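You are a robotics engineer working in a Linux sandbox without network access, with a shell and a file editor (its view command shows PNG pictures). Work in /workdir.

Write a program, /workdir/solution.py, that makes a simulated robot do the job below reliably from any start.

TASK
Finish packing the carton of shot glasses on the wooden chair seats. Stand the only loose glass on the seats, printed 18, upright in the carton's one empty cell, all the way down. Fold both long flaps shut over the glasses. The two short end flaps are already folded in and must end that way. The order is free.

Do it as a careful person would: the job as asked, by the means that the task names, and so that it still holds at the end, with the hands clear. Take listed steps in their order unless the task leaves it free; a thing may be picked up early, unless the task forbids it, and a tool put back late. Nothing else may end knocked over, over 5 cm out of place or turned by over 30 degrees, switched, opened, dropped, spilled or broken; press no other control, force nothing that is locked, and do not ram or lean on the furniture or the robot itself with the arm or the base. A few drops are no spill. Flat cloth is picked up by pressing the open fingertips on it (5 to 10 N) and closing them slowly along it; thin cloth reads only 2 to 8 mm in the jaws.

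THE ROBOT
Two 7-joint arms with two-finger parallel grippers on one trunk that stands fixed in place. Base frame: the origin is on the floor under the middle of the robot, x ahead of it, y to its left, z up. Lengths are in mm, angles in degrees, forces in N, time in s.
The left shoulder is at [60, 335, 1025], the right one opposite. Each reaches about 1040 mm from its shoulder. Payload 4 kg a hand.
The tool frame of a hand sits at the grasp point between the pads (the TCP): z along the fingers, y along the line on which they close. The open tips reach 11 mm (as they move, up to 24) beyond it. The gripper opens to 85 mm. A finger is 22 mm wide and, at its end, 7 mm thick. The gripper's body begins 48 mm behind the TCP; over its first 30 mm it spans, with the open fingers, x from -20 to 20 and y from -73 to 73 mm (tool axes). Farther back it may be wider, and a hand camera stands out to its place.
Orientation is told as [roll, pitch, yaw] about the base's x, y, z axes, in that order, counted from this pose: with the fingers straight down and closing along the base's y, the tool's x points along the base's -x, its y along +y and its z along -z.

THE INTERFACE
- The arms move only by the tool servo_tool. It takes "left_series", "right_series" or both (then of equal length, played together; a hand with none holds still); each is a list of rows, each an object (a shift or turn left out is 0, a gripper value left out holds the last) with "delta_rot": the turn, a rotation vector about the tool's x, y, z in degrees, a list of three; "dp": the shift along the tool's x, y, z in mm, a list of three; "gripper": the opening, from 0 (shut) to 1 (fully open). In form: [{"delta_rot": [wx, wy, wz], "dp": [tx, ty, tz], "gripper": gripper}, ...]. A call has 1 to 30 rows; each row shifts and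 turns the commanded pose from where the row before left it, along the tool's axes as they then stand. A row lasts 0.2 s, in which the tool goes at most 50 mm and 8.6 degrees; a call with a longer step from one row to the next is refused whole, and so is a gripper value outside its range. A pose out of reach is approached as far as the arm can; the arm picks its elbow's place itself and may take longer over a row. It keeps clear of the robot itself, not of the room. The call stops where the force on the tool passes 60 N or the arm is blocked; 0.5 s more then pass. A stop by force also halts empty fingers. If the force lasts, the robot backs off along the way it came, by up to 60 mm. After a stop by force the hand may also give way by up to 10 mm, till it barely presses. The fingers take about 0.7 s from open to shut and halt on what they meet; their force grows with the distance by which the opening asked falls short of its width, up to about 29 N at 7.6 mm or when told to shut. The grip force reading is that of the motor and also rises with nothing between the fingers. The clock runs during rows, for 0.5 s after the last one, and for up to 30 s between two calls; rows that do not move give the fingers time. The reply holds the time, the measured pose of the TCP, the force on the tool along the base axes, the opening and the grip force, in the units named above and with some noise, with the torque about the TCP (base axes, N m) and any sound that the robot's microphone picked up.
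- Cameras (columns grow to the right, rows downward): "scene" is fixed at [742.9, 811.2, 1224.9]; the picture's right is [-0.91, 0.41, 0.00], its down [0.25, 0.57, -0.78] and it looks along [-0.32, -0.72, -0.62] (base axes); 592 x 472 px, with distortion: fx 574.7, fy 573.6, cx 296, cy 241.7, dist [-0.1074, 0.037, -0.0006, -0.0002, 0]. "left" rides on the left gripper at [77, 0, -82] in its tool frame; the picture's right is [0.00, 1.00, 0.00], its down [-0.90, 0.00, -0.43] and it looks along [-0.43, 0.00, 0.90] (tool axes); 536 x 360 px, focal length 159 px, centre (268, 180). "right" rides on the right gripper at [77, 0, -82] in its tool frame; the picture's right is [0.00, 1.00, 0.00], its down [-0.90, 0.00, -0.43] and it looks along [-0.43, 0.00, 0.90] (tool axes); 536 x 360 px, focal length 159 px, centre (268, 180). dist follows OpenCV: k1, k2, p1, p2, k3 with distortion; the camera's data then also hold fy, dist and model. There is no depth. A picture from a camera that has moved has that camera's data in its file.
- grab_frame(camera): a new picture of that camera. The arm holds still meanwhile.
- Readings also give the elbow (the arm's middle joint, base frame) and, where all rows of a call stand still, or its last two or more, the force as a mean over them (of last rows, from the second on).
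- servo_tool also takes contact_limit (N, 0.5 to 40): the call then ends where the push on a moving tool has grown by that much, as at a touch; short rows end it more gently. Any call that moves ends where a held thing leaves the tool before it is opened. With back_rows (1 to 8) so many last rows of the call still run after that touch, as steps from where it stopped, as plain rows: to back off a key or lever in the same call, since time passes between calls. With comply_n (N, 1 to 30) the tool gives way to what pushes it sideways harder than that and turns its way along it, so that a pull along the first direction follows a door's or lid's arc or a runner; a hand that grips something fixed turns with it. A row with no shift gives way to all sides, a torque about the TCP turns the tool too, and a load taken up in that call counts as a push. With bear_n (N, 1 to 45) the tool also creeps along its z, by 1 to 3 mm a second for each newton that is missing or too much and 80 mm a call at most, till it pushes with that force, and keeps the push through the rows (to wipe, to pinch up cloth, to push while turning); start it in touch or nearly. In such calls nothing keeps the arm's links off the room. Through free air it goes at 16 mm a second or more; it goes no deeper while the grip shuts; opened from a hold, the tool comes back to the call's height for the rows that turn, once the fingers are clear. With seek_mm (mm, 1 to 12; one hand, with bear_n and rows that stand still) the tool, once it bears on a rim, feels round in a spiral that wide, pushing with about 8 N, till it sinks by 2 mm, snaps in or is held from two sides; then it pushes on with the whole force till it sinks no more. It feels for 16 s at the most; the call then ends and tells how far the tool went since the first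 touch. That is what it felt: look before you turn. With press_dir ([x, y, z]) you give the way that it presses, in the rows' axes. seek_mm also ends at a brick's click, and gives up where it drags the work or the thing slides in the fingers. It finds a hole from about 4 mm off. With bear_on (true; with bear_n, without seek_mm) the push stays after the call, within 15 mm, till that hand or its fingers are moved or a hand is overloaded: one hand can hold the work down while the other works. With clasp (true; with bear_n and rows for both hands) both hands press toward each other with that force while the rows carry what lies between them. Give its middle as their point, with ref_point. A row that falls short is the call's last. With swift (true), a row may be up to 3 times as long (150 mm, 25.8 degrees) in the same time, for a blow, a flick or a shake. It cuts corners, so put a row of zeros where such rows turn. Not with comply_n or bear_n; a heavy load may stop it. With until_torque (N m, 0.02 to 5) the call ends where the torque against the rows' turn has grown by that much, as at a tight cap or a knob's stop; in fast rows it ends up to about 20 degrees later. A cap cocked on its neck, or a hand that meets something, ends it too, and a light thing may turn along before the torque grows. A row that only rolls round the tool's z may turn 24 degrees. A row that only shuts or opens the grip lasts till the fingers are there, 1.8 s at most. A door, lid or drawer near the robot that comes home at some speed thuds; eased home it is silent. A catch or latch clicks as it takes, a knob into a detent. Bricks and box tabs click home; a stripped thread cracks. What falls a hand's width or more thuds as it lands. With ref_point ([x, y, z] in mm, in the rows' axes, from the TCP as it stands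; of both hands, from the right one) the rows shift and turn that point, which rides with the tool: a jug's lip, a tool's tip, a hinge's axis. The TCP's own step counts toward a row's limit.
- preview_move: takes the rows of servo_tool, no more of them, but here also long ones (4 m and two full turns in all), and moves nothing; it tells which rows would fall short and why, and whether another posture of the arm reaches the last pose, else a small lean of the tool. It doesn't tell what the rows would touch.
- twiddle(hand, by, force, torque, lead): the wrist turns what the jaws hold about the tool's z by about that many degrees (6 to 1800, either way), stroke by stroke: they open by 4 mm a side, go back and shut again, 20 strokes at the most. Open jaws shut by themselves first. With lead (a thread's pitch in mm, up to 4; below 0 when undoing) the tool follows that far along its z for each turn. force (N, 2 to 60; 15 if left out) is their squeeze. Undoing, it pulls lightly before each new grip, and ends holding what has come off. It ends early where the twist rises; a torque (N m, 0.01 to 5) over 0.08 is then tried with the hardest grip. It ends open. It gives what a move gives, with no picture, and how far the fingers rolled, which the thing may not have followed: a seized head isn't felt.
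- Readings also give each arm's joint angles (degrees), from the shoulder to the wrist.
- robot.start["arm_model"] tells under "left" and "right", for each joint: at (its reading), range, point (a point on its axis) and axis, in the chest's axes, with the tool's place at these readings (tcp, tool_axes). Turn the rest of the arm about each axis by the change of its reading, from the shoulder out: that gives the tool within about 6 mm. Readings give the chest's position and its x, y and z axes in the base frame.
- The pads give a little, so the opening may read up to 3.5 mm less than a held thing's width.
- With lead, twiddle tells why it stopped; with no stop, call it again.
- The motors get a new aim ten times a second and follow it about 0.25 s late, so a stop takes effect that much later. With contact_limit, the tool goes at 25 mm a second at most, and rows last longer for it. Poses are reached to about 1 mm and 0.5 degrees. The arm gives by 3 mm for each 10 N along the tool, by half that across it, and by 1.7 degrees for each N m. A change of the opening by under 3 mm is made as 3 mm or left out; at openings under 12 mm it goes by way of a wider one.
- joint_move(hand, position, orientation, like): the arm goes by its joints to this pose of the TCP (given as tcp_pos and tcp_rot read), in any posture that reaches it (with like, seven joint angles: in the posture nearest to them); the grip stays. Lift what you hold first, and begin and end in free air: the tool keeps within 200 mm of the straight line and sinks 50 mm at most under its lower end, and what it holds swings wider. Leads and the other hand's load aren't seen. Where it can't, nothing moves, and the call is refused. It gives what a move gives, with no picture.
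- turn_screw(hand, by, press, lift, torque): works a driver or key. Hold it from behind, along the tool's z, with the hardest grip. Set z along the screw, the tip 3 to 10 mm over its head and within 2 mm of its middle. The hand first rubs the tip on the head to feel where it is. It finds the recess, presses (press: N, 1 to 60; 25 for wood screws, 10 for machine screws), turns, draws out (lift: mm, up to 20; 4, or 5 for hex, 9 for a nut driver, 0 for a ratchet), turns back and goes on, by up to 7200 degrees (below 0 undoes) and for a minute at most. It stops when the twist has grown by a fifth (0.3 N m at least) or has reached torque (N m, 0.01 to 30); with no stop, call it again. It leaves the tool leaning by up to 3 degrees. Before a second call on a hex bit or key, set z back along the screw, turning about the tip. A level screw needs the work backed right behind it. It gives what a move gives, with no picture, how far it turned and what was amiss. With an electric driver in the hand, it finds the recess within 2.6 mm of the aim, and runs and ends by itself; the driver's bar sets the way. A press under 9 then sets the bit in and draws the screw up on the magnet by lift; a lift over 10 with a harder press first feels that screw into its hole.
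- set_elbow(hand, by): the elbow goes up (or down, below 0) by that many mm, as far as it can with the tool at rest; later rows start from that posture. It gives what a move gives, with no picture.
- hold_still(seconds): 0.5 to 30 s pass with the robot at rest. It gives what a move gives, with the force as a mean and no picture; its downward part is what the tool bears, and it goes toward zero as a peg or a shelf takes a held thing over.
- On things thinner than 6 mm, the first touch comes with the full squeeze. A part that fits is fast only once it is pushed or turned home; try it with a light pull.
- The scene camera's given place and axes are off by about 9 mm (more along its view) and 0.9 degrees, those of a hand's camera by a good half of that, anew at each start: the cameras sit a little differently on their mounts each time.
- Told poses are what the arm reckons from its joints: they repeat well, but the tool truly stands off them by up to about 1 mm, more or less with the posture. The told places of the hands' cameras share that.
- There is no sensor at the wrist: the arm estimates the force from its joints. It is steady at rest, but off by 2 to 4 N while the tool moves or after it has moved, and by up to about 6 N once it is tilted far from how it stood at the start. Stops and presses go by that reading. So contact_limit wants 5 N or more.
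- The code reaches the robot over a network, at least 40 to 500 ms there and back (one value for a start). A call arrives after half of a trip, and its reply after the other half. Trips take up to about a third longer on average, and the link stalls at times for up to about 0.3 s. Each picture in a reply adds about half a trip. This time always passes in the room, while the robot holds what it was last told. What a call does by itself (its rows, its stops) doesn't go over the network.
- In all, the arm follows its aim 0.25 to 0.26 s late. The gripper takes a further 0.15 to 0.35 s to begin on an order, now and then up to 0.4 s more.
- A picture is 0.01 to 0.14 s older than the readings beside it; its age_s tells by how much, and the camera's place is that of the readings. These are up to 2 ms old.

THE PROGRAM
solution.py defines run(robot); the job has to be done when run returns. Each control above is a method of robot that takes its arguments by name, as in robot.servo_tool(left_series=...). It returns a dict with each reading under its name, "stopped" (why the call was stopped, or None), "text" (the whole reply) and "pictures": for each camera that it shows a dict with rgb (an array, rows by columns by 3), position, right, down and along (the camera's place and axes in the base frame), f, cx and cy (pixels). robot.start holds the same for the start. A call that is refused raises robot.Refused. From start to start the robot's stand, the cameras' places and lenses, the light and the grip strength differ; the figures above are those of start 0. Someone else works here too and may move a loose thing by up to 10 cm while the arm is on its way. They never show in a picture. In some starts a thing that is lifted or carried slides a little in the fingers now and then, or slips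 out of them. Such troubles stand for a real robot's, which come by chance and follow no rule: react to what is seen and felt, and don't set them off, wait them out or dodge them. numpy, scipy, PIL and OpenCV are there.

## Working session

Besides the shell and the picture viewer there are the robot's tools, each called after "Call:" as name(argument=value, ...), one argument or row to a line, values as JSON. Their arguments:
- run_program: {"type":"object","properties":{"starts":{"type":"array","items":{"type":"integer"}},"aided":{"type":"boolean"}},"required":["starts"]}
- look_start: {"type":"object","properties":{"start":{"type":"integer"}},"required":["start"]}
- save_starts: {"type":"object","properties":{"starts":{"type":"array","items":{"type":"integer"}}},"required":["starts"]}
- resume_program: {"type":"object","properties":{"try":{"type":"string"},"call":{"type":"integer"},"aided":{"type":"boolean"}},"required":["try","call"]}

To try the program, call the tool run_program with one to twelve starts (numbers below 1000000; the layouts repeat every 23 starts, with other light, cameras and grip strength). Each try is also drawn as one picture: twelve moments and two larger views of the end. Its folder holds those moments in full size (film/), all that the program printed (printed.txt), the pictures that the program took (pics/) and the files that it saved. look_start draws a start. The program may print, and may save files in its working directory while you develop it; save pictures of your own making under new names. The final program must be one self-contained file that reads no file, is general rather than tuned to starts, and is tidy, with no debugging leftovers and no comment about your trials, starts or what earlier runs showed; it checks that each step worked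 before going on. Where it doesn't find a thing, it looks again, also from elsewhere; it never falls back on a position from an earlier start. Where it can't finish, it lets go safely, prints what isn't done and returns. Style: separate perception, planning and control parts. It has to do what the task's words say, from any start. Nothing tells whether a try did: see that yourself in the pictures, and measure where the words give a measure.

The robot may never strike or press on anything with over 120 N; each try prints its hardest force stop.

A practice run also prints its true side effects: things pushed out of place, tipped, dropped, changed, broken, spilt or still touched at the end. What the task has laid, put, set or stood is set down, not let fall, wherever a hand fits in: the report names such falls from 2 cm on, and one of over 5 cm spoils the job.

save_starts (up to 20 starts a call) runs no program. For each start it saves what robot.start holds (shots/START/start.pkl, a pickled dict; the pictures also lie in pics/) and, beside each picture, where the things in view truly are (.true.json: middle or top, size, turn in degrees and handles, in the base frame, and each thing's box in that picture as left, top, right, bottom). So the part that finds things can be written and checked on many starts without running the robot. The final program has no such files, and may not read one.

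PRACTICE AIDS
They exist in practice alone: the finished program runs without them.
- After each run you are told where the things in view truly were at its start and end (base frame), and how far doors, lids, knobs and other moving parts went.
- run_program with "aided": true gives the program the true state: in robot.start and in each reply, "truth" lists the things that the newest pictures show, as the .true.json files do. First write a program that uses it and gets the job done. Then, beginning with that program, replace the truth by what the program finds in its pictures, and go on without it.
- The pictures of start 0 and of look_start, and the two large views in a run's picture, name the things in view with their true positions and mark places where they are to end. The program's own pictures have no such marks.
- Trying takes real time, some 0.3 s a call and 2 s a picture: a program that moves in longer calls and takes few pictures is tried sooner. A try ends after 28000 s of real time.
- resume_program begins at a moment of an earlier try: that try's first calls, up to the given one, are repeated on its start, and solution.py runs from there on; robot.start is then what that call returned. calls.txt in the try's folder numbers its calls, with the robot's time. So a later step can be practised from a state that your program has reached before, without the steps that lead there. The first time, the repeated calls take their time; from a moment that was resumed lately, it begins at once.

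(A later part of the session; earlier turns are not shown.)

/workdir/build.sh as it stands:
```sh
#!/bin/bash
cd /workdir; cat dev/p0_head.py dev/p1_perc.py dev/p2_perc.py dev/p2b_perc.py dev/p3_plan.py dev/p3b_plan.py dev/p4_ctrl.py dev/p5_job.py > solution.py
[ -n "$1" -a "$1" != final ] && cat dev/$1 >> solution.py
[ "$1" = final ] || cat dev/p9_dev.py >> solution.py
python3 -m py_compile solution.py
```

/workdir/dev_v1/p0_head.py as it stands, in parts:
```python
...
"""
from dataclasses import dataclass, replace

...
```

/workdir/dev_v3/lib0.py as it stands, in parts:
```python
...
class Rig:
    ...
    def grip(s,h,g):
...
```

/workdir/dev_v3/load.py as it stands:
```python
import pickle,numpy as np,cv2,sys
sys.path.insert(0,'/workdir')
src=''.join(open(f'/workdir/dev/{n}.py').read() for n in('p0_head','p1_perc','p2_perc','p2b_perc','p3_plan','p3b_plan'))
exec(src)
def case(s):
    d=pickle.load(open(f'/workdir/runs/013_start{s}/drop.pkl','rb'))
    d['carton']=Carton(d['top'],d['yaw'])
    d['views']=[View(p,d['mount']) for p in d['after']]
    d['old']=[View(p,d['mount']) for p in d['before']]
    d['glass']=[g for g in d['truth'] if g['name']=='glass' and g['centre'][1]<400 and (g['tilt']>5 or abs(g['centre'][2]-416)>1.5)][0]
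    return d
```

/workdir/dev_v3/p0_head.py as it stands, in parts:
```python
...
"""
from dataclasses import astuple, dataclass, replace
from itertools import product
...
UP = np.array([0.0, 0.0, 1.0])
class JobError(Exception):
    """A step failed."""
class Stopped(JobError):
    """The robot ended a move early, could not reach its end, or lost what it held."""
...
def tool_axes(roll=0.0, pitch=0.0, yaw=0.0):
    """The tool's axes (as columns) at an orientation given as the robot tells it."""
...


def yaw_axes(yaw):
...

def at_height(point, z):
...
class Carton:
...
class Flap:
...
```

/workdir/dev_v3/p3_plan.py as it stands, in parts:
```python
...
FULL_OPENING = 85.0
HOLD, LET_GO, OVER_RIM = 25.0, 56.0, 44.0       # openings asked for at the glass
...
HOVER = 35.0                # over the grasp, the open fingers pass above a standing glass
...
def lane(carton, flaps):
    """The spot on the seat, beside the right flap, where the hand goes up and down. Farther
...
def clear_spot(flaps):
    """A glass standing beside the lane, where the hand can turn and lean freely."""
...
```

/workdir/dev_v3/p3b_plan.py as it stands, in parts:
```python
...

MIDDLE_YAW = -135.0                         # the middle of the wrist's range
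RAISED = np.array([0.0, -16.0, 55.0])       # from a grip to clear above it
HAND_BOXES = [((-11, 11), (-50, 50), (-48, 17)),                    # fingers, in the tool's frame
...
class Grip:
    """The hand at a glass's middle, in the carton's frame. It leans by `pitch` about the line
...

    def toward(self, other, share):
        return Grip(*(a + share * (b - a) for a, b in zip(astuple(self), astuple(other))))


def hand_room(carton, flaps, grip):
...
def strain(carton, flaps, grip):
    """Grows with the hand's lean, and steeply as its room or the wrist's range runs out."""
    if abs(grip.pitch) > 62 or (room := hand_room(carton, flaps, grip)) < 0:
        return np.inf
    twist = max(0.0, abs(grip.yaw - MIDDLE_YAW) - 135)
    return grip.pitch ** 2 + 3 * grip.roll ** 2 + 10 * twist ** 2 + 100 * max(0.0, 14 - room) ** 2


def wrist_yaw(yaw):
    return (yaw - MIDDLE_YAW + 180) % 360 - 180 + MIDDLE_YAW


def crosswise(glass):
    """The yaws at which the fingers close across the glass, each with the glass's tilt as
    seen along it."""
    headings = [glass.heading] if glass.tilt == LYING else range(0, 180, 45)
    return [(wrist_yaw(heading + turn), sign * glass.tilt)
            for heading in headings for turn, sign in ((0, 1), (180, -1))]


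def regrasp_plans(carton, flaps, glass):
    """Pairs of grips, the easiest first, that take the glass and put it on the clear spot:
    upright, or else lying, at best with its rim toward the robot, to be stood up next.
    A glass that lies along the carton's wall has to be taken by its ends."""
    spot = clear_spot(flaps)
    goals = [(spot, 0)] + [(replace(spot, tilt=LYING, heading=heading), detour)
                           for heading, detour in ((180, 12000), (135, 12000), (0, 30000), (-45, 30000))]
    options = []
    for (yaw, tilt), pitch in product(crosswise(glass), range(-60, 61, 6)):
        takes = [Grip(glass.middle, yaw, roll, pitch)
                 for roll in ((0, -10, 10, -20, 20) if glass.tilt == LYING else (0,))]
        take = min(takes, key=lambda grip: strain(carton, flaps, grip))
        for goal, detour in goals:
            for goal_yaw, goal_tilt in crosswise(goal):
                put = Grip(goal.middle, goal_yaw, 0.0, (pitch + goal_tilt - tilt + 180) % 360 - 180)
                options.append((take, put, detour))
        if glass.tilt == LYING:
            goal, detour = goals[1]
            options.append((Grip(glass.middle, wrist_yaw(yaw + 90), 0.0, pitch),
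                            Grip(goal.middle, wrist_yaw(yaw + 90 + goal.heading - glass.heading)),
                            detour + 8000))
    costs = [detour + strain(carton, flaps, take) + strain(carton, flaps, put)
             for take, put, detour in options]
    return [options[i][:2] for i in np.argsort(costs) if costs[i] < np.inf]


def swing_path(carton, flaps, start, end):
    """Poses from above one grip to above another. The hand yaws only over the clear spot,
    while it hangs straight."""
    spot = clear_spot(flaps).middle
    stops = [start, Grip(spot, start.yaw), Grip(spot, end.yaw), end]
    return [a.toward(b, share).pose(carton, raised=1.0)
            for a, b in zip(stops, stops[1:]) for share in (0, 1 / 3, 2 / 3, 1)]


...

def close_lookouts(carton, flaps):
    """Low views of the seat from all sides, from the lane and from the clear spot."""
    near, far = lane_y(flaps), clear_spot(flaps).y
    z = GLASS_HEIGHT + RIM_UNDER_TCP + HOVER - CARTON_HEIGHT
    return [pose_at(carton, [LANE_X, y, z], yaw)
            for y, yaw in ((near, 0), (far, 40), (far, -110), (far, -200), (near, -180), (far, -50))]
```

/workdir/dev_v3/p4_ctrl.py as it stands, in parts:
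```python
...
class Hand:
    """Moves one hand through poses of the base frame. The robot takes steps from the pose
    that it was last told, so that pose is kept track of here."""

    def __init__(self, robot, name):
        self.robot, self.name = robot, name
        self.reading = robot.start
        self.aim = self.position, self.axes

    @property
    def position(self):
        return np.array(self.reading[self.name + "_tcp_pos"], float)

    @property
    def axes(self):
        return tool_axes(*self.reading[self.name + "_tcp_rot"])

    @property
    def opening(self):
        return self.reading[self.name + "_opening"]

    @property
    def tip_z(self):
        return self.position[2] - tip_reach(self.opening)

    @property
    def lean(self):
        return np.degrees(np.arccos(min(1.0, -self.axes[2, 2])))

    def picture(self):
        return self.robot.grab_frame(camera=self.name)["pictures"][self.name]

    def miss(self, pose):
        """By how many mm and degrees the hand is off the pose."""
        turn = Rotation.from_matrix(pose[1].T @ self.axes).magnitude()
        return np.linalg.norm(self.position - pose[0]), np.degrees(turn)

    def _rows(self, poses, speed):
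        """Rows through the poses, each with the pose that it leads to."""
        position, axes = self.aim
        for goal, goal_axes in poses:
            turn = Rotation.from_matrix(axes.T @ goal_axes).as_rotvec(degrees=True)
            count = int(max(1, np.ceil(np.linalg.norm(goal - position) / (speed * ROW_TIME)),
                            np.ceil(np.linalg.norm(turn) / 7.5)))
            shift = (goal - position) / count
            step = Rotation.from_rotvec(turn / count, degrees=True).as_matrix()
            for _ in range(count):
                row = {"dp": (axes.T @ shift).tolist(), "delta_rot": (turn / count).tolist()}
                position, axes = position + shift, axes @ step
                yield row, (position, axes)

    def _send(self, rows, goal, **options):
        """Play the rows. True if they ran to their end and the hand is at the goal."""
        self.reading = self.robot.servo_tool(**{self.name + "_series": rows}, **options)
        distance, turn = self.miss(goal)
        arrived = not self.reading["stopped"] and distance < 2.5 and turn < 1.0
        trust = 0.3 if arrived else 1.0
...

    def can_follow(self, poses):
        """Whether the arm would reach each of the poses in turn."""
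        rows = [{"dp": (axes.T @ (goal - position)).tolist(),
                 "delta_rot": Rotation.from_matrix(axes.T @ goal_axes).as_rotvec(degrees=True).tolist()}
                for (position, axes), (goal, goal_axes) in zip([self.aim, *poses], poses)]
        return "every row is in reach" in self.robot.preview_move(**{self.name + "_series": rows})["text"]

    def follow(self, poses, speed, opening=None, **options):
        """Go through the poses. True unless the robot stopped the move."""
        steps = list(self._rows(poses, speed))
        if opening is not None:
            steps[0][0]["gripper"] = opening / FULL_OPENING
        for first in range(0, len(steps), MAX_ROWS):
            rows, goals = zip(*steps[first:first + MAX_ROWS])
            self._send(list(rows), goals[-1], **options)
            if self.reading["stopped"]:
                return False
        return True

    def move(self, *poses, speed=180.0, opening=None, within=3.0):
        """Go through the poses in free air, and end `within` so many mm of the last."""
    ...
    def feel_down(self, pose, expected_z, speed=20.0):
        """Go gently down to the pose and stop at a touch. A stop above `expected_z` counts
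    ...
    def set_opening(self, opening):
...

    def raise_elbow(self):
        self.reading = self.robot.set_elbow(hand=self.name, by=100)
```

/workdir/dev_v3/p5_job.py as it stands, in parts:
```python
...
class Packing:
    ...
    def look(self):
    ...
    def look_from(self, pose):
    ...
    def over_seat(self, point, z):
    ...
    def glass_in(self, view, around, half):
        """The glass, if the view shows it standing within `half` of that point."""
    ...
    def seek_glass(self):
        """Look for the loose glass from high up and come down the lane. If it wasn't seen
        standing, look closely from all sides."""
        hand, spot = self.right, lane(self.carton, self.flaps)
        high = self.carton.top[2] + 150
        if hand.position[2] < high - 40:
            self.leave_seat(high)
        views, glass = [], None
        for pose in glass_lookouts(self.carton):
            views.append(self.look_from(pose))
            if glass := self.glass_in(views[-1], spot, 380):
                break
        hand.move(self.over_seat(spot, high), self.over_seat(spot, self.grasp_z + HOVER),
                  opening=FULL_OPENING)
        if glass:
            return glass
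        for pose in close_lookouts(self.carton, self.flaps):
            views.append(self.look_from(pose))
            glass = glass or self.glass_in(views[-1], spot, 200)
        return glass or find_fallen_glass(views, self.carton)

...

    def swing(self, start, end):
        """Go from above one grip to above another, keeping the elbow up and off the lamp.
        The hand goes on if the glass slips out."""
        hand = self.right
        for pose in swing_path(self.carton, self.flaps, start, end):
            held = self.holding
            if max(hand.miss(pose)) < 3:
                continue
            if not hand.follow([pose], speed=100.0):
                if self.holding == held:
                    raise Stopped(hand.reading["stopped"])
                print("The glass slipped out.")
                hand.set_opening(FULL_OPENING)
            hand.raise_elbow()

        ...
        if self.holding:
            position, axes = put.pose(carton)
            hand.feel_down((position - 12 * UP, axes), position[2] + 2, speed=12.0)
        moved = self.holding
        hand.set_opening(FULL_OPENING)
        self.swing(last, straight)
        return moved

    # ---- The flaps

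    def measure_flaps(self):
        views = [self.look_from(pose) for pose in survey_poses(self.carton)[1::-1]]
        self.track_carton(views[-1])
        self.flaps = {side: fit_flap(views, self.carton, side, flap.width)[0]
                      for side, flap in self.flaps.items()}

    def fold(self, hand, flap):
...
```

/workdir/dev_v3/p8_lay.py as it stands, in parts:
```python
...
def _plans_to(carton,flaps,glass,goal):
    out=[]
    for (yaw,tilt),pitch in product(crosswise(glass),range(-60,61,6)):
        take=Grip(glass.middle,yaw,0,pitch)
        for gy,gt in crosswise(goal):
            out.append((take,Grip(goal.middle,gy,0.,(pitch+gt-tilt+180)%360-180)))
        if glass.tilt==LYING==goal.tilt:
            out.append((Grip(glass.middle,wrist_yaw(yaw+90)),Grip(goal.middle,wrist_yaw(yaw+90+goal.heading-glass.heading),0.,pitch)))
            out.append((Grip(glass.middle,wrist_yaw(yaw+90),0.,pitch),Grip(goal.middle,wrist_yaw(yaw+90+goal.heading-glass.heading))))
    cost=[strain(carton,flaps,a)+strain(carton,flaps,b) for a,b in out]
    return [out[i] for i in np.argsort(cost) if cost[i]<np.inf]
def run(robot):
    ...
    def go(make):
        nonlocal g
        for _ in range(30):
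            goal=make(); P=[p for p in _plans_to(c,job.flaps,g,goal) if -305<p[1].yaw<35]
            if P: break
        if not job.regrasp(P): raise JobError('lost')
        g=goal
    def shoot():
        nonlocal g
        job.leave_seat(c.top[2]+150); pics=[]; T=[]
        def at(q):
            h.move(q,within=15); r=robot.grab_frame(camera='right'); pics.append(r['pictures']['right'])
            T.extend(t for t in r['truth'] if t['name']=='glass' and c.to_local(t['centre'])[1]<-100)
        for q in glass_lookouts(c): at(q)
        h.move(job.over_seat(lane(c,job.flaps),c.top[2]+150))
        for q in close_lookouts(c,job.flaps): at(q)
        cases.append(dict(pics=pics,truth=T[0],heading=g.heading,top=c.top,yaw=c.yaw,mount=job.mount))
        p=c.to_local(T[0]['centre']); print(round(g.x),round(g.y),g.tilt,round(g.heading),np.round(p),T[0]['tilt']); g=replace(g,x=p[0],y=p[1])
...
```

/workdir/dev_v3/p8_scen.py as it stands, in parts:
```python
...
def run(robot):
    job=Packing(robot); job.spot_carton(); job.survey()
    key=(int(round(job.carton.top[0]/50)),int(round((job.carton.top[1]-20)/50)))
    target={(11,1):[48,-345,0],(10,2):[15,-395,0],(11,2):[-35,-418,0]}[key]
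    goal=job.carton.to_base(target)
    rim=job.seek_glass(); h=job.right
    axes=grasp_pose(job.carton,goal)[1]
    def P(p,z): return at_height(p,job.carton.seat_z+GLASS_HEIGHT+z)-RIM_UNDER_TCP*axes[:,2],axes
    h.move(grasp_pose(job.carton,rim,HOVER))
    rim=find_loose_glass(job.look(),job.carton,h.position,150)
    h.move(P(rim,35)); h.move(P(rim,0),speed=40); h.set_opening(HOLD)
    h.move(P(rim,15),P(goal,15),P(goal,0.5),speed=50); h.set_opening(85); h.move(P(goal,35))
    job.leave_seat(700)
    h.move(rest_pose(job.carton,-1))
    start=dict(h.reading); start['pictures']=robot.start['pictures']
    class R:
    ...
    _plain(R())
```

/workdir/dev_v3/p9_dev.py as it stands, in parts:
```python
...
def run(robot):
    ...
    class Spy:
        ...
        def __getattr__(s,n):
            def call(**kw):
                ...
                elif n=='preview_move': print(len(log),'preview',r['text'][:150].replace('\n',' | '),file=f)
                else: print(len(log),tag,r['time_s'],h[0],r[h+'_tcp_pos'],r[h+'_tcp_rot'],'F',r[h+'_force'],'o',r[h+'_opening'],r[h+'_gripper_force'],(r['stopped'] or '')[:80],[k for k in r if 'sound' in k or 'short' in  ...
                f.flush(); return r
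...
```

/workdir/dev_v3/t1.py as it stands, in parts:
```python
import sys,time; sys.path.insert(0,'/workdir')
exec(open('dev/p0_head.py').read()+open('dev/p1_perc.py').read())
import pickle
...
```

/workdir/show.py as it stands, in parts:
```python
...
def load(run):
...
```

```bash
cd /workdir; python3 - <<'E'
import re
p=open('dev/p3b_plan.py').read()
p=p.replace('''MIDDLE_YAW = -135.0                         # the middle of the wrist's range
''','')
p=p.replace('''
    def toward(self, other, share):
        return Grip(*(a + share * (b - a) for a, b in zip(astuple(self), astuple(other))))
''','')
p=p.replace('''    """Grows with the hand's lean, and steeply as its room or the wrist's range runs out."""''','''    """Grows with the hand's lean, and steeply as its room runs out."""''')
p=p.replace('''    twist = max(0.0, abs(grip.yaw - MIDDLE_YAW) - 135)
    return grip.pitch ** 2 + 3 * grip.roll ** 2 + 10 * twist ** 2 + 100 * max(0.0, 14 - room) ** 2


def wrist_yaw(yaw):
    return (yaw - MIDDLE_YAW + 180) % 360 - 180 + MIDDLE_YAW
''','''    return grip.pitch ** 2 + 3 * grip.roll ** 2 + 100 * max(0.0, 14 - room) ** 2
''')
p=p.replace('''    return [(wrist_yaw(heading + turn), sign * glass.tilt)
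            for heading in headings for turn, sign in ((0, 1), (180, -1))]''','''    return [(heading + turn, sign * glass.tilt)
            for heading in headings for turn, sign in ((0, 1), (180, -1))]''')
p=p.replace('''            options.append((Grip(glass.middle, wrist_yaw(yaw + 90), 0.0, pitch),
                            Grip(goal.middle, wrist_yaw(yaw + 90 + goal.heading - glass.heading)),
                            detour + 8000))''','''            options.append((Grip(glass.middle, yaw + 90, 0.0, pitch),
                            Grip(goal.middle, yaw + 90 + goal.heading - glass.heading), detour + 8000))''')
i=p.index('def swing_path'); j=p.index('def close_lookouts')
p=p[:i]+p[j:]
p=p.replace("((near, 0), (far, 40), (far, -110), (far, -200), (near, -180), (far, -50))","((far, 40), (far, -50), (far, -110), (near, -180), (far, -200), (near, 0))")
p=p.rstrip('\n')+'''


class Arm:
    """The chain of an arm's joints. Far turns and leans of the hand are planned with it,
    since the arm left to itself would swing its elbow out into the room."""

    def __init__(self, start, name):
        self.model = {key: np.array(value) for key, value in start["arm_model"][name].items()}
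        self.chest = np.array(start["chest position"]), np.array(start["chest axes"]).T
        self.limits = tuple((self.model["range"] + [15, -15]).T)

    def pose(self, angles):
        model = self.model
        turns = Rotation.from_rotvec((angles - model["at"])[:, None] * model["axis"], degrees=True)
        position, axes = model["tcp"], model["tool_axes"].T
        for turn, point in zip(turns.as_matrix()[::-1], model["point"][::-1]):
            position, axes = point + turn @ (position - point), turn @ axes
        return self.chest[0] + self.chest[1] @ position, self.chest[1] @ axes

    def posture(self, pose):
        """Joint angles that reach the pose with the elbow up and the wrist least wound, or None."""
        def misses(angles):
            position, axes = self.pose(angles)
            return np.r_[position - pose[0], 300 * (axes - pose[1]).ravel(),
                         angles * [0, 0, 0.1, 0, 0.01, 0, 0.01]]

        fits = [least_squares(misses, [10, 80, 0, 95, forearm, 0, hand], bounds=self.limits, max_nfev=40)
                for forearm, hand in product((-90, 90), repeat=2)]
        best = min(fits, key=lambda fit: fit.cost)
        return best.x if np.abs(best.fun).max() < 2.0 else None

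    def placed(self, angles, position):
        """The posture, changed at the shoulder and the elbow so that the TCP is there."""
        def misses(changed):
            return np.r_[self.pose(changed)[0] - position, (changed - angles) * [0, 0, 1, 0, 1, 1, 1]]

        return least_squares(misses, angles).x

    def swing(self, start, end, spot):
        """Postures that lead from one to another. The wrist straightens while the TCP goes
        to the spot, turns there, and bends again."""
        straight = np.array([1, 1, 0, 1, 1, 0, 1])
        stops = [(start, self.pose(start)[0]), (start * straight, spot),
                 (end * straight, spot), (end, self.pose(end)[0])]
        for (angles, position), (next_angles, next_position) in zip(stops, stops[1:]):
            count = 1 + int(abs(next_angles[5] - angles[5]) / 18)
            for share in np.arange(1, count + 1) / count:
                yield self.placed(angles + share * (next_angles - angles),
                                  position + share * (next_position - position))


'''
open('dev/p3b_plan.py','w').write(p)

p=open('dev/p0_head.py').read()
p=p.replace("from dataclasses import astuple, dataclass, replace","from dataclasses import dataclass, replace")
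open('dev/p0_head.py','w').write(p)

p=open('dev/p4_ctrl.py').read()
i=p.index('    def can_follow'); j=p.index('    def follow')
p=p[:i]+p[j:]
i=p.index('    def raise_elbow')
p=p[:i]+'''    def swing_to(self, pose, spot):
        """Go to the pose by the joints, turning over the spot."""
        start, end = np.array(self.reading[self.name + "_joint angles"]), self.arm.posture(pose)
        if end is None:
            raise Stopped(f"the {self.name} arm has no posture for its pose")
        for angles in self.arm.swing(start, end, spot):
            position, axes = self.arm.pose(angles)
            orientation = Rotation.from_matrix(axes @ tool_axes()).as_euler("xyz", degrees=True)
            self.reading = self.robot.joint_move(hand=self.name, position=position.tolist(),
                                                 orientation=orientation.tolist(), like=angles.tolist())
            self.aim = self.position, self.axes
            if self.reading["stopped"]:
                raise Stopped(self.reading["stopped"])


'''
p=p.replace('''        self.robot, self.name = robot, name
''','''        self.robot, self.name, self.arm = robot, name, Arm(robot.start, name)
''')
open('dev/p4_ctrl.py','w').write(p)

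p=open('dev/p5_job.py').read()
i=p.index('    def swing(self'); j=p.index('    # ---- The flaps')
p=p[:i]+'''    @property
    def turning_pose(self):
        return Grip(clear_spot(self.flaps).middle).pose(self.carton, raised=1.0)

    def swing_to(self, pose):
        self.right.swing_to(pose, self.turning_pose[0])

    def regrasp(self, plans):
        """Move the glass by the first plan that is in reach, and end over the clear spot.
        False if the fingers missed it or lost it."""
        hand, carton = self.right, self.carton
        for take, put in plans[:40]:
            if all(hand.arm.posture(grip.pose(carton)) is not None for grip in (take, put)):
                break
        else:
            raise JobError("the glass lies where the hand has no room")
        hand.set_opening(FULL_OPENING)
        self.swing_to(take.pose(carton, raised=1.0))
        position, axes = take.pose(carton)
        hand.feel_down((position, axes), position[2] + 2)
        hand.set_opening(HOLD)
        try:
            if self.holding:
                hand.move(take.pose(carton, raised=1.0), speed=100.0)
                self.swing_to(put.pose(carton, raised=1.0))
                hand.move(put.pose(carton, raised=0.4), speed=100.0)
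                position, axes = put.pose(carton)
                hand.feel_down((position - 12 * UP, axes), position[2] + 2, speed=12.0)
        except Stopped as stop:
            if self.holding:
                raise
            print(f"The glass slipped out ({stop}).")
        moved = self.holding
        hand.set_opening(FULL_OPENING)
        rise = max(0.0, self.turning_pose[0][2] - hand.position[2]) / RAISED[2]
        hand.move((hand.aim[0] + rise * yaw_axes(carton.yaw) @ RAISED, hand.aim[1]), speed=100.0)
        self.swing_to(self.turning_pose)
        return moved

'''+p[j:]
p=p.replace('''            views.append(self.look_from(pose))
            glass = glass or self.glass_in(views[-1], spot, 200)''','''            self.swing_to(pose)
            views.append(self.look())
            glass = glass or self.glass_in(views[-1], spot, 200)''')
open('dev/p5_job.py','w').write(p)

for n in('p8_fall','p8_lay'):
    p=open(f'dev/{n}.py').read()
    p=p.replace("wrist_yaw(yaw+90+goal.heading-glass.heading)","yaw+90+goal.heading-glass.heading").replace("wrist_yaw(yaw+90)","yaw+90")
    p=p.replace("P=[p for p in _plans_to(c,job.flaps,g,goal) if -305<p[1].yaw<35]","P=_plans_to(c,job.flaps,g,goal)")
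    p=p.replace("start=dict(h.reading); start['pictures']=robot.start['pictures']","start=dict(h.reading); start['pictures']=robot.start['pictures']; start['arm_model']=robot.start['arm_model']")
    p=p.replace("def at(q):\n            h.move(q,within=15); r=","def at(q,sw=False):\n            job.swing_to(q) if sw else h.move(q,within=15)\n            r=")
    p=p.replace("        for q in close_lookouts(c,job.flaps): at(q)","        h.move(job.over_seat(lane(c,job.flaps),job.grasp_z+HOVER))\n        for q in close_lookouts(c,job.flaps): at(q,True)")
    open(f'dev/{n}.py','w').write(p)
p=open('dev/p9_dev.py').read()
p=p.replace("else: print(len(log),tag,r['time_s']","elif n=='joint_move': print(len(log),'JM',tag,r['time_s'],r['right_tcp_pos'],np.round(kw['position']),r['right_tcp_rot'],np.round(r['right_joint angles']),np.round(kw['like']),'o',r['right_opening'],(r['stopped'] or '')[:80],file=f)\n                else: print(len(log),tag,r['time_s']")
open('dev/p9_dev.py','w').write(p)
E
cat > dev/t_ik.py <<'E'
exec(open('/workdir/dev/load.py').read())
import time
np.set_printoptions(suppress=True,linewidth=200)
fl={-1:Flap(-1,100,112),1:Flap(1,66.5,112)}
for s,top in((3,[540,70,451.]),(4,[490,120,451.])):
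    st=pickle.load(open(f'/workdir/shots/{s}/start.pkl','rb')); arm=Arm(st,'right'); c=Carton(np.array(top),0.)
    sp=clear_spot(fl).middle; t=time.time(); home=arm.posture(Grip(sp).pose(c,1.0))
    for yaw,roll,pitch,y in[(15,0,0,0),(0,0,0,0),(40,0,0,0),(-50,0,0,0),(-110,0,0,0),(-180,0,0,70),(-200,0,0,0),(0,0,0,70),(-270,0,0,0),(0,0,-16,0),(0,0,-50,0),(-180,0,16,0),(-180,0,55,0),(-270,0,36,0),(-270,0,-36,170),(-135,0,44,90),(-305,10,36,0),(-345,0,-40,0),(0,20,0,130),(-180,-20,0,130),(-315,0,-54,160)]:
        g=Grip(sp+[0,y,0],yaw,roll,pitch)
        q=arm.posture(g.pose(c,1.0)); q0=arm.posture(g.pose(c))
        if q is None: print(yaw,roll,pitch,None,q0); continue
        P=[home]+list(arm.swing(home,q,Grip(sp).pose(c,1.0)[0])); dev=0
        for a,b in zip(P,P[1:]): dev=max(dev,np.linalg.norm(arm.pose((a+b)/2)[0]-(arm.pose(a)[0]+arm.pose(b)[0])/2))
        print(yaw,roll,pitch,q.round(),None if q0 is None else q0.round(),len(P)-1,round(dev,1))
    print(time.time()-t)
E
python3 dev/t_ik.py
```

```text
15 0 0 [   8.   80.   -6.   94. -132.   -9.  -42.] [  11.   87.   -5.   87. -134.   -8.  -42.] 3 0.7
0 0 0 [  9.  80.  -5.  94.  39.   8. 131.] [ 12.  87.  -5.  87.  41.   7. 128.] 3 0.5
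40 0 0 [  16.   79.    4.   95.  -37.    7. -118.] [  18.   87.    4.   88.  -40.    7. -118.] 3 0.5
-50 0 0 [10. 80. -4. 94. 31.  7. 88.] [12. 87. -3. 87. 32.  6. 85.] 3 0.5
-110 0 0 [12. 80. -2. 94. 17.  6. 41.] [14. 87. -2. 87. 18.  6. 39.] 3 0.5
-180 0 0 [ 22.  80.   1.  90.  -4.  10. -18.] [ 24.  87.   1.  83.  -4.  10. -19.] 3 1.6
-200 0 0 [ 14.  79.   1.  95. -10.   6. -23.] [ 16.  87.   1.  88. -11.   6. -24.] 3 0.5
0 0 0 [ 18.  80.  -5.  90.  25.  11. 136.] [ 20.  88.  -5.  83.  25.  11. 135.] 3 1.5
-270 0 0 [ 15.  79.   3.  95. -28.   7. -77.] [ 17.  87.   3.  88. -30.   6. -77.] 3 0.5
0 0 -16 [ 20.  82.   5. 109.  -0. -25. 160.] [ 22.  89.   5. 101.  -3. -25. 160.] 4 1.1
0 0 -50 [ 28. 104.   1. 114. 159.  85. -18.] [ 32. 110.   1. 104. 156.  79. -18.] 7 2.3
-180 0 16 [ 16.  82.   0. 109. -10. -26.  -6.] [ 18.  89.   0. 101. -11. -26.  -7.] 4 1.0
-180 0 55 [ 29. 108.  -0. 112. -24. -91. -18.] None 8 2.1
-270 0 36 [  32.   90.   -2.   71. -137.  -50.   20.] [  34.   98.   -2.   60. -139.  -52.   21.] 5 2.3
-270 0 -36 [ 10.  88.  -1.  88. -95.  35.  -7.] [ 12.  95.  -1.  80. -95.  35.  -8.] 4 3.7
-135 0 44 [  7.  96.   0. 110.  28. -66.  17.] [ 10. 103.   0. 101.  26. -65.  15.] 6 2.1
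-305 10 36 [  22.   99.    1.   40.   11.   77. -149.] [  23.  111.    0.   21.   11.   85. -149.] 7 1.7
-345 0 -40 [  -2.   99.  -11.  117.    3.  -73. -160.] [   0.  105.  -12.  108.    3.  -71. -160.] 7 1.5
0 20 0 [ 16.  82.   1.  91.  92. -20.  71.] [ 18.  90.   1.  84.  90. -20.  71.] 4 1.3
-180 -20 0 [ 15.  82.  -1.  92. -87.  19.  71.] [ 17.  90.  -1.  84. -89.  18.  71.] 4 1.2
-315 0 -54 [  16.  102.   -1.  106. -157.   79.   14.] [  19.  109.   -1.   95. -159.   76.   12.] 7 2.6
5.087635278701782
15 0 0 [ 21.  79.  -1. 101.  83.   1.  91.] [23. 87. -1. 93. 94.  1. 78.] 3 0.0
0 0 0 [ 21.  79.  -0. 101.  78.   0.  81.] [23. 87.  0. 93. 79. -0. 78.] 3 0.0
40 0 0 [ 21.  79.  -0. 101. -81.  -0. -80.] [ 23.  87.  -1.  93. -80.  -1. -83.] 3 0.2
-50 0 0 [ 21.  79.  -0. 101.  54.   0.  55.] [23. 87.  0. 93. 53. -0. 53.] 3 0.0
-110 0 0 [ 21.  79.  -0. 101.  24.   0.  24.] [23. 87.  0. 93. 23. -0. 23.] 3 0.1
-180 0 0 [ 30.  79.   1.  95. -10.   6. -20.] [ 32.  87.   1.  87. -10.   6. -22.] 3 1.7
-200 0 0 [ 21.  79.  -0. 101. -21.  -0. -21.] [ 23.  87.  -0.  93. -22.  -0. -22.] 3 0.1
0 0 0 [ 27.  80.  -4.  95.  38.   7. 114.] [ 28.  87.  -4.  87.  37.   7. 114.] 3 1.4
-270 0 0 [ 21.  79.  -0. 101. -56.  -0. -56.] [ 23.  87.  -0.  93. -57.  -0. -56.] 3 0.2
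0 0 -16 [ 30.  83.   4. 113.  -8. -30. 158.] [ 33.  90.   4. 105. -10. -29. 156.] 4 1.6
0 0 -50 [ 47. 105.   0. 115. 145.  81. -29.] [ 50. 110.   0. 104. 143.  75. -27.] 7 2.2
-180 0 16 [ 27.  83.  -0. 113. -14. -31. -13.] [ 29.  90.  -0. 105. -16. -30. -14.] 4 1.5
-180 0 55 [ 50. 109.  -1. 112. -39. -85. -29.] None 7 2.6
-270 0 36 [  40.   90.   -2.   73. -141.  -50.   15.] [  41.   98.   -2.   62. -143.  -52.   17.] 5 2.2
-270 0 -36 [  19.   88.   -0.   95. -112.   37.    4.] [  21.   95.   -0.   86. -112.   36.    2.] 5 1.8
-135 0 44 [ 20.  99.   0. 115.  18. -76.  14.] [ 23. 105.   0. 105.  16. -73.  11.] 7 1.7
-305 10 36 [  28.   96.    1.   49.    8.   72. -154.] [  29.  106.    1.   34.    7.   77. -155.] 6 1.9
-345 0 -40 [ 36. 100.   7. 121.  -9. -78. 160.] [ 39. 106.   6. 111. -12. -74. 160.] 7 1.7
0 20 0 [ 24.  82.   1.  97.  69. -20.  87.] [ 26.  89.   1.  89.  68. -20.  86.] 4 1.3
-180 -20 0 [ 23.  82.  -1.  97.  68. -18. -91.] [ 25.  89.  -1.  89.  67. -18. -92.] 4 1.2
-315 0 -54 [  22.  105.   -8.  108.   16.  -83. -160.] None 7 3.1
3.4695024490356445
```

```bash
cd /workdir; python3 - <<'E'
p=open('dev/p3b_plan.py').read()
p=p.replace("[15, -15]","[10, -10]")
open('dev/p3b_plan.py','w').write(p)
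p=open('dev/p5_job.py').read()
p=p.replace('''            if all(hand.arm.posture(grip.pose(carton)) is not None for grip in (take, put)):
''','''            poses = [grip.pose(carton, raised) for grip in (take, put) for raised in (0.0, 1.0)]
            if all(hand.arm.posture(pose) is not None for pose in poses):
''')
open('dev/p5_job.py','w').write(p)
E
./build.sh p8_lay.py
```

```text
(no output)
```

Call:
run_program(
  starts=[4],
  aided=true,
)

```text
start 4: the program crashed; ended at 74 s after 35 calls; force stops 0; side effects: glass is still touched; picture: runs/027_start4/film.png
truly, at the start (base frame, mm): glass middle [440.0, -200.0, 413.0], turned 180.0 degrees; carton B second row middle cell top [463.0, 120.0, 385.0], turned 180.0 degrees; carton b wide flap middle [490.0, 18.0, 499.0], turned to 112.0 degrees (shut 0.0, open 170.0); carton b narrow flap middle [490.0, 216.0, 483.0], turned to 112.0 degrees (shut 0.0, open 170.0); ring light head middle [602.0, -335.0, 813.0], turned to 0.0 degrees (shut -55.0, open 8.0); smallest bag pack middle [683.0, 325.0, 438.0]; short bag pack middle [670.0, 320.0, 422.0], turned -94.0 degrees; medium bag pack middle [660.0, 317.0, 406.0], turned -88.0 degrees; long bag pack middle [656.0, 315.0, 390.0], turned -92.0 degrees; right wooden chair middle [610.0, -239.0, 495.0], turned 178.0 degrees; left wooden chair middle [628.0, 184.0, 495.0], turned 178.0 degrees; ring light middle [628.0, -309.0, 556.0], turned 180.0 degrees; glass middle [518.0, 175.0, 416.0], turned -109.0 degrees; glass middle [573.0, 175.0, 416.0], turned 33.0 degrees; glass middle [463.0, 175.0, 416.0], turned 37.0 degrees; carton b far dust flap middle [581.0, 120.0, 450.0], turned to -0.0 degrees (shut 0.0, open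 125.0)
truly, at the end (base frame, mm): glass middle [445.0, -179.0, 468.0], turned 20.0 degrees; carton B second row middle cell top [463.0, 120.0, 385.0], turned 180.0 degrees; carton b wide flap middle [490.0, 18.0, 499.0], turned to 112.0 degrees (shut 0.0, open 170.0); carton b narrow flap middle [490.0, 216.0, 483.0], turned to 112.0 degrees (shut 0.0, open 170.0); ring light power button middle [584.0, -322.0, 406.0], slid to -0.0 (shut 0.0, open 2.0); right wooden chair middle [610.0, -239.0, 495.0], turned 178.0 degrees; glass middle [463.0, 65.0, 416.0], turned -173.0 degrees; glass middle [408.0, 65.0, 416.0], turned -18.0 degrees; ring light middle [628.0, -309.0, 556.0], turned 180.0 degrees; glass middle [518.0, 65.0, 416.0], turned -115.0 degrees; glass middle [573.0, 65.0, 416.0], turned -33.0 degrees; carton b near dust flap middle [399.0, 120.0, 450.0], turned to -0.0 degrees (shut 0.0, open 125.0); glass middle [408.0, 120.0, 416.0], turned -144.0 degrees; divider middle [490.0, 120.0, 413.0], turned 180.0 degrees; carton middle [490.0, 120.0, 416.0], turned 180.0 degrees; glass middle [518.0, 120.0, 416.0], turned -118.0 degrees
truly, parts that move: carton b wide flap turns from 0 (shut) to 170 (open) degrees: 112 at the start, 112 to 112 on the way, 112 at the end; carton b narrow flap turns from 0 (shut) to 170 (open) degrees: 112 at the start, 112 to 112 on the way, 112 at the end; ring light head turns from -55 (shut) to 8 (open) degrees: 0 at the start, 0 to 0 on the way, 0 at the end; carton b far dust flap turns from 0 (shut) to 125 (open) degrees: -0 at the start, -0 to -0 on the way, -0 at the end; carton b near dust flap turns from 0 (shut) to 125 (open) degrees: -0 at the start, -0 to -0 on the way, -0 at the end; ring light power button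 slides from 0 (shut) to 2 (open) mm: -0 at the start, -0 to -0 on the way, -0 at the end; bottom cabinet door turns from 0 (shut) to 92 (open) degrees: -0 at the start, -0 to -0 on the way, -0 at the end
Traceback (most recent call last):
  File "solution.py", line 1367, in run
    try: _run(Spy())
         ~~~~^^^^^^^
  File "solution.py", line 1327, in run
    go(lambda:lie(180.))
    ~~^^^^^^^^^^^^^^^^^^
  File "solution.py", line 1311, in go
    if not job.regrasp(P): raise JobError('lost')
           ~~~~~~~~~~~^^^
  File "solution.py", line 1357, in w
    r=fn(*a,**k)
  File "solution.py", line 1194, in regrasp
    self.swing_to(put.pose(carton, raised=1.0))
    ~~~~~~~~~~~~~^^^^^^^^^^^^^^^^^^^^^^^^^^^^^^
  File "solution.py", line 1174, in swing_to
    self.right.swing_to(pose, self.turning_pose[0])
    ~~~~~~~~~~~~~~~~~~~^^^^^^^^^^^^^^^^^^^^^^^^^^^^
  File "solution.py", line 907, in swing_to
    self.reading = self.robot.joint_move(hand=self.name, position=position.tolist(),
                   ~~~~~~~~~~~~~~~~~~~~~^^^^^^^^^^^^^^^^^^^^^^^^^^^^^^^^^^^^^^^^^^^^
  File "solution.py", line 1343, in call
    r=getattr(robot,n)(**kw)
Refused: it found no way there; nothing moved
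```

```bash
cd /workdir; tail -n 22 runs/027_start4/trace.txt | cut -c1-260; tail -5 runs/027_start4/calls.txt; python3 - <<'E'
import pickle
log=pickle.load(open('/workdir/runs/027_start4/log.pkl','rb'))
print([r['text'] for k,t,r in log if k=='joint_move'][-1])
E
```

```text
   = find_loose_glass [ 440.2 -200.3  442.3]
16 move<seek_glass 27.8 r [445.2, -92.3, 488.6] [-0.1, 0.3, -0.1] F [0.2, 0.4, 0.9] o 85.1 0.1  []
17 move<<module> 29.3 r [440.2, -200.8, 489.1] [0.1, 0.2, -0.1] F [-1.1, 3.1, -0.6] o 85.1 0.1  []
18 pic glass_nearby<<module>
   = find_loose_glass [ 410.  -276.8  441.5]
19 move<<module> 33.3 r [408.9, -275.5, 473.6] [0.1, -11.5, -90.0] F [0.9, 1.7, 0.5] o 85.1 0.1  []
20 move<<module> 34.2 r [410.3, -274.9, 489.1] [0.1, -11.5, -90.0] F [0.4, 2.3, -0.5] o 85.1 0.1  []
21 pic glass_nearby<<module>
   = find_loose_glass [ 409.6 -277.3  442.3]
22 set_opening<regrasp<w<go 36.3 r [410.3, -274.9, 489.1] [0.1, -11.5, -90.0] F [0.2, 2.4, -0.5] o 85.1 0.2  []
23 JM swing_to<swing_to<regrasp<w<go 37.7 [445.1, -177.6, 479.3] [ 445. -178.  479.] [0.1, -0.2, -92.5] [ 22.  79.   0. 101. -11.   0.  77.] [ 21.  79.  -0. 101. -13.   0.  79.] o 85.1 
24 JM swing_to<swing_to<regrasp<w<go 44.5 [445.1, -178.2, 479.6] [ 445. -178.  479.] [0.0, 0.1, 102.4] [ 21.  79.  -0. 101. -89.  -1.  -9.] [ 21.  79.   0. 101. -62.  -0. -37.] o 85.1 
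25 JM swing_to<swing_to<regrasp<w<go 46.8 [430.8, -214.5, 478.3] [ 431. -215.  478.] [-2.8, 14.2, 110.0] [ 29.  81.   0. 106. -62. -16. -37.] [ 28.  81.  -0. 106. -62. -17. -37.] o 85.1 
26 JM swing_to<swing_to<regrasp<w<go 48.5 [417.6, -251.3, 477.6] [ 418. -251.  477.] [-3.7, 28.6, 119.9] [ 36.  86.   0. 110. -62. -33. -38.] [ 36.  87.  -0. 110. -62. -33. -37.] o 85.1 
27 JM swing_to<swing_to<regrasp<w<go 50.2 [404.0, -287.9, 476.0] [ 404. -288.  476.] [0.0, 42.0, 134.8] [ 44.  95.   0. 112. -62. -49. -38.] [ 43.  95.  -0. 112. -62. -50. -37.] o 85.1 
28 feel_down<regrasp<w<go 54.0 r [404.2, -271.0, 422.0] [0.0, 42.0, 134.7] F [-2.5, -0.7, 1.1] o 85.1 0.0  []
29 set_opening<regrasp<w<go 55.5 r [404.0, -271.3, 422.1] [0.1, 42.0, 134.8] F [-2.4, -0.8, 1.6] o 48.0 20.1  []
30 move<regrasp<w<go 56.8 r [403.6, -287.6, 476.6] [0.0, 41.9, 134.7] F [-1.4, 1.1, -0.1] o 48.0 20.5  []
31 JM swing_to<swing_to<regrasp<w<go 58.6 [417.7, -251.5, 478.0] [ 417. -251.  478.] [-3.5, 28.6, 119.5] [ 37.  86.   1. 110. -63. -32. -38.] [ 37.  86.   1. 110. -62. -32. -38.] o 48.0 
32 JM swing_to<swing_to<regrasp<w<go 60.4 [431.7, -215.2, 478.6] [ 431. -215.  478.] [-3.3, 14.2, 108.7] [ 28.  81.  -0. 106. -62. -17. -38.] [ 29.  81.   0. 106. -62. -16. -38.] o 48.0 
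33 JM swing_to<swing_to<regrasp<w<go 62.1 [445.1, -178.6, 478.8] [ 445. -178.  479.] [0.3, -0.1, 101.1] [ 22.  79.   1. 100. -63.   1. -37.] [ 21.  79.  -0. 101. -62.   0. -38.] o 48.0 
34 JM swing_to<swing_to<regrasp<w<go 73.5 [444.6, -178.5, 479.2] [ 445. -178.  479.] [0.2, 0.0, -36.3] [ 22.  79.   0. 101.  50.  -1.  72.] [ 21.  79.  -0. 101. 149.   0. -26.] o 48.0 
30 56.8 s servo_tool
31 58.6 s joint_move
32 60.4 s joint_move
33 62.1 s joint_move
34 73.5 s joint_move
time_s: 73.5
left_tcp_pos: [407.2, 354.2, 737.8]
left_tcp_rot: [0.0, -0.1, 0.0]
left_force: [-0.3, -0.9, -1.1]
left_ft_torque: [0.06, -0.15, 0.04]
left_opening: 85.1
left_gripper_force: 0.0
left_joint angles: [13.8, 41.0, 24.7, 126.5, -47.5, 21.8, -129.3]
left_elbow: [331.0, 270.1, 1341.0]
right_tcp_pos: [444.6, -178.5, 479.2]
right_tcp_rot: [0.2, 0.0, -36.3]
right_force: [0.0, -1.0, -0.5]
right_ft_torque: [-0.05, 0.03, 0.0]
right_opening: 48.0
right_gripper_force: 19.6
right_joint angles: [21.5, 79.3, 0.3, 100.9, 50.0, -0.6, 72.2]
right_elbow: [446.9, -183.0, 1102.9]
chest position: [-0.1, 0.0, 1025.0]
chest axes: [[1.0, 0.0, 0.0], [0.0, 1.0, 0.0], [0.0, 0.0, 1.0]]
```

```bash
cd /workdir; cat > dev/p8_jm.py <<'E'


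# DEV ONLY: probe of joint_move
def run(robot):
    np.set_printoptions(suppress=True)
    h=Hand(robot,'right'); arm=h.arm; spot=np.array([445.,-178.,500.])
    h.move((np.array([445,-100,700.]),tool_axes()),(at_height([445,-100],500.),tool_axes()),(spot,tool_axes()))
    base=arm.placed(np.array([21,79,0,101,0,0,0.]),spot)
    for w in [(50,0,72),(50,10,72),(149,10,-26),(149,27,-26),(149,10,-26),(-62,10,-37),(-62,-17,-37),(-62,-8,-37),(-10,-8,158),(-10,-26,158),(-10,-8,158),(-150,-8,20),(-150,-26,20),(-150,5,20),(60,5,100),(60,-8,100)]:
        q=np.r_[base[:4],w]
        if abs(w[1])>12: q=arm.placed(q,spot)
        p,a=arm.pose(q); o=Rotation.from_matrix(a@tool_axes()).as_euler('xyz',degrees=True)
        try:
            r=robot.joint_move(hand='right',position=p.tolist(),orientation=o.tolist(),like=q.tolist())
            print(q.round(),np.round(r['right_joint angles']),r['time_s'],r['stopped'])
        except robot.Refused as e: print(q.round(),e)
E
./build.sh p8_jm.py
```

```text
(no output)
```

Call:
run_program(
  starts=[4],
  aided=true,
)

```text
start 4: the program ran to its end; ended at 73 s after 17 calls; force stops 0; side effects: none; picture: runs/028_start4/film.png
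truly, at the start (base frame, mm): glass middle [440.0, -200.0, 413.0], turned 180.0 degrees; carton B second row middle cell top [463.0, 120.0, 385.0], turned 180.0 degrees; carton b wide flap middle [490.0, 18.0, 499.0], turned to 112.0 degrees (shut 0.0, open 170.0); carton b narrow flap middle [490.0, 216.0, 483.0], turned to 112.0 degrees (shut 0.0, open 170.0); ring light head middle [602.0, -335.0, 813.0], turned to 0.0 degrees (shut -55.0, open 8.0); smallest bag pack middle [683.0, 325.0, 438.0]; short bag pack middle [670.0, 320.0, 422.0], turned -94.0 degrees; medium bag pack middle [660.0, 317.0, 406.0], turned -88.0 degrees; long bag pack middle [656.0, 315.0, 390.0], turned -92.0 degrees; right wooden chair middle [610.0, -239.0, 495.0], turned 178.0 degrees; left wooden chair middle [628.0, 184.0, 495.0], turned 178.0 degrees; ring light middle [628.0, -309.0, 556.0], turned 180.0 degrees; glass middle [518.0, 175.0, 416.0], turned -109.0 degrees; glass middle [573.0, 175.0, 416.0], turned 33.0 degrees; glass middle [463.0, 175.0, 416.0], turned 37.0 degrees; carton b far dust flap middle [581.0, 120.0, 450.0], turned to -0.0 degrees (shut 0.0, open 125.0)
truly, at the end (base frame, mm): glass middle [440.0, -200.0, 413.0], turned 180.0 degrees; carton B second row middle cell top [463.0, 120.0, 385.0], turned 180.0 degrees; carton b wide flap middle [490.0, 18.0, 499.0], turned to 112.0 degrees (shut 0.0, open 170.0); carton b narrow flap middle [490.0, 216.0, 483.0], turned to 112.0 degrees (shut 0.0, open 170.0); glass middle [463.0, 65.0, 416.0], turned -173.0 degrees; glass middle [408.0, 65.0, 416.0], turned -18.0 degrees; glass middle [518.0, 65.0, 416.0], turned -115.0 degrees; right wooden chair middle [610.0, -239.0, 495.0], turned 178.0 degrees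; ring light power button middle [584.0, -322.0, 406.0], slid to -0.0 (shut 0.0, open 2.0); glass middle [573.0, 65.0, 416.0], turned -33.0 degrees; carton b near dust flap middle [399.0, 120.0, 450.0], turned to -0.0 degrees (shut 0.0, open 125.0); divider middle [490.0, 120.0, 413.0], turned 180.0 degrees; glass middle [408.0, 120.0, 416.0], turned -144.0 degrees; carton middle [490.0, 120.0, 416.0], turned 180.0 degrees; glass middle [518.0, 120.0, 416.0], turned -118.0 degrees; ring light middle [628.0, -309.0, 556.0], turned 180.0 degrees
truly, parts that move: carton b wide flap turns from 0 (shut) to 170 (open) degrees: 112 at the start, 112 to 112 on the way, 112 at the end; carton b narrow flap turns from 0 (shut) to 170 (open) degrees: 112 at the start, 112 to 112 on the way, 112 at the end; ring light head turns from -55 (shut) to 8 (open) degrees: 0 at the start, 0 to 0 on the way, 0 at the end; carton b far dust flap turns from 0 (shut) to 125 (open) degrees: -0 at the start, -0 to -0 on the way, -0 at the end; ring light power button slides from 0 (shut) to 2 (open) mm: -0 at the start, -0 to -0 on the way, -0 at the end; carton b near dust flap turns from 0 (shut) to 125 (open) degrees: -0 at the start, -0 to -0 on the way, -0 at the end
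[ 21.  76.   0. 103.  50.   0.  72.] [ 22.  76.   0. 103.  22.   0. 100.] 6.6 None
[ 21.  76.   0. 103.  50.  10.  72.] [ 21.  76.   0. 103.  49.  10.  73.] 9.0 None
[ 21.  76.   0. 103. 149.  10. -26.] [ 22.  76.   0. 103. 150.  10. -27.] 14.8 None
[ 32.  79.   0. 113. 149.  27. -26.] [ 31.  80.  -0. 113. 149.  28. -26.] 16.6 None
[ 21.  76.   0. 103. 149.  10. -26.] [ 21.  76.  -0. 103. 148.  10. -24.] 18.4 None
[ 21.  76.   0. 103. -62.  10. -37.] [ 21.  76.  -0. 103. -59.  10. -40.] 29.8 None
[ 33.  78.   0. 106. -62. -17. -37.] [ 33.  78.   1. 106. -62. -16. -38.] 32.0 None
[ 21.  76.   0. 103. -62.  -8. -37.] [ 21.  76.  -0. 103. -61.  -8. -38.] 33.5 None
[ 21.  76.   0. 103. -10.  -8. 158.] [ 22.  76.   1. 103.  -0.  -8. 148.] 43.9 None
[ 25.  79.   0. 114. -10. -26. 158.] [ 27.  79.   3. 114.  -6. -26. 151.] 45.8 None
[ 21.  76.   0. 103. -10.  -8. 158.] [ 22.  76.   1. 103.  -3.  -8. 150.] 47.8 None
[  21.   76.    0.  103. -150.   -8.   20.] [  21.   76.   -1.  103. -146.   -8.   16.] 55.7 None
[  31.   79.    0.   90. -150.  -26.   20.] [  29.   79.   -2.   90. -146.  -27.   17.] 57.6 None
[  21.   76.    0.  103. -150.    5.   20.] [  22.   76.    0.  103. -143.    5.   13.] 60.1 None
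[ 21.  76.   0. 103.  60.   5. 100.] [ 21.  76.  -0. 103.  64.   5.  96.] 71.4 None
[ 21.  76.   0. 103.  60.  -8. 100.] [ 22.  76.   1. 103.  60.  -8.  99.] 73.0 None
```

```bash
cd /workdir; python3 - <<'E'
p=open('dev/p3b_plan.py').read()
i=p.index('    def swing(self')
p=p[:i]+'''    def swing(self, start, end, spot):
        """Postures that lead from one to another. The wrist turns only over the spot, and
        bent just enough that the axes of its two turning joints differ."""
        over_spot = self.placed(start * [1, 1, 0, 1, 1, 0, 1], spot)[:4]
        turning = [np.r_[over_spot, angles[4], np.copysign(8.0, end[5]), angles[6]] for angles in (start, end)]
        for first, last in zip([start, *turning], [*turning, end]):
            steps = 2 + int(abs(last[5] - first[5]) / 18)
            positions = np.linspace(self.pose(first)[0], self.pose(last)[0], steps)
            yield from map(self.placed, np.linspace(first, last, steps)[1:], positions[1:])


'''
open('dev/p3b_plan.py','w').write(p)
E
./build.sh p8_lay.py
```

```text
(no output)
```

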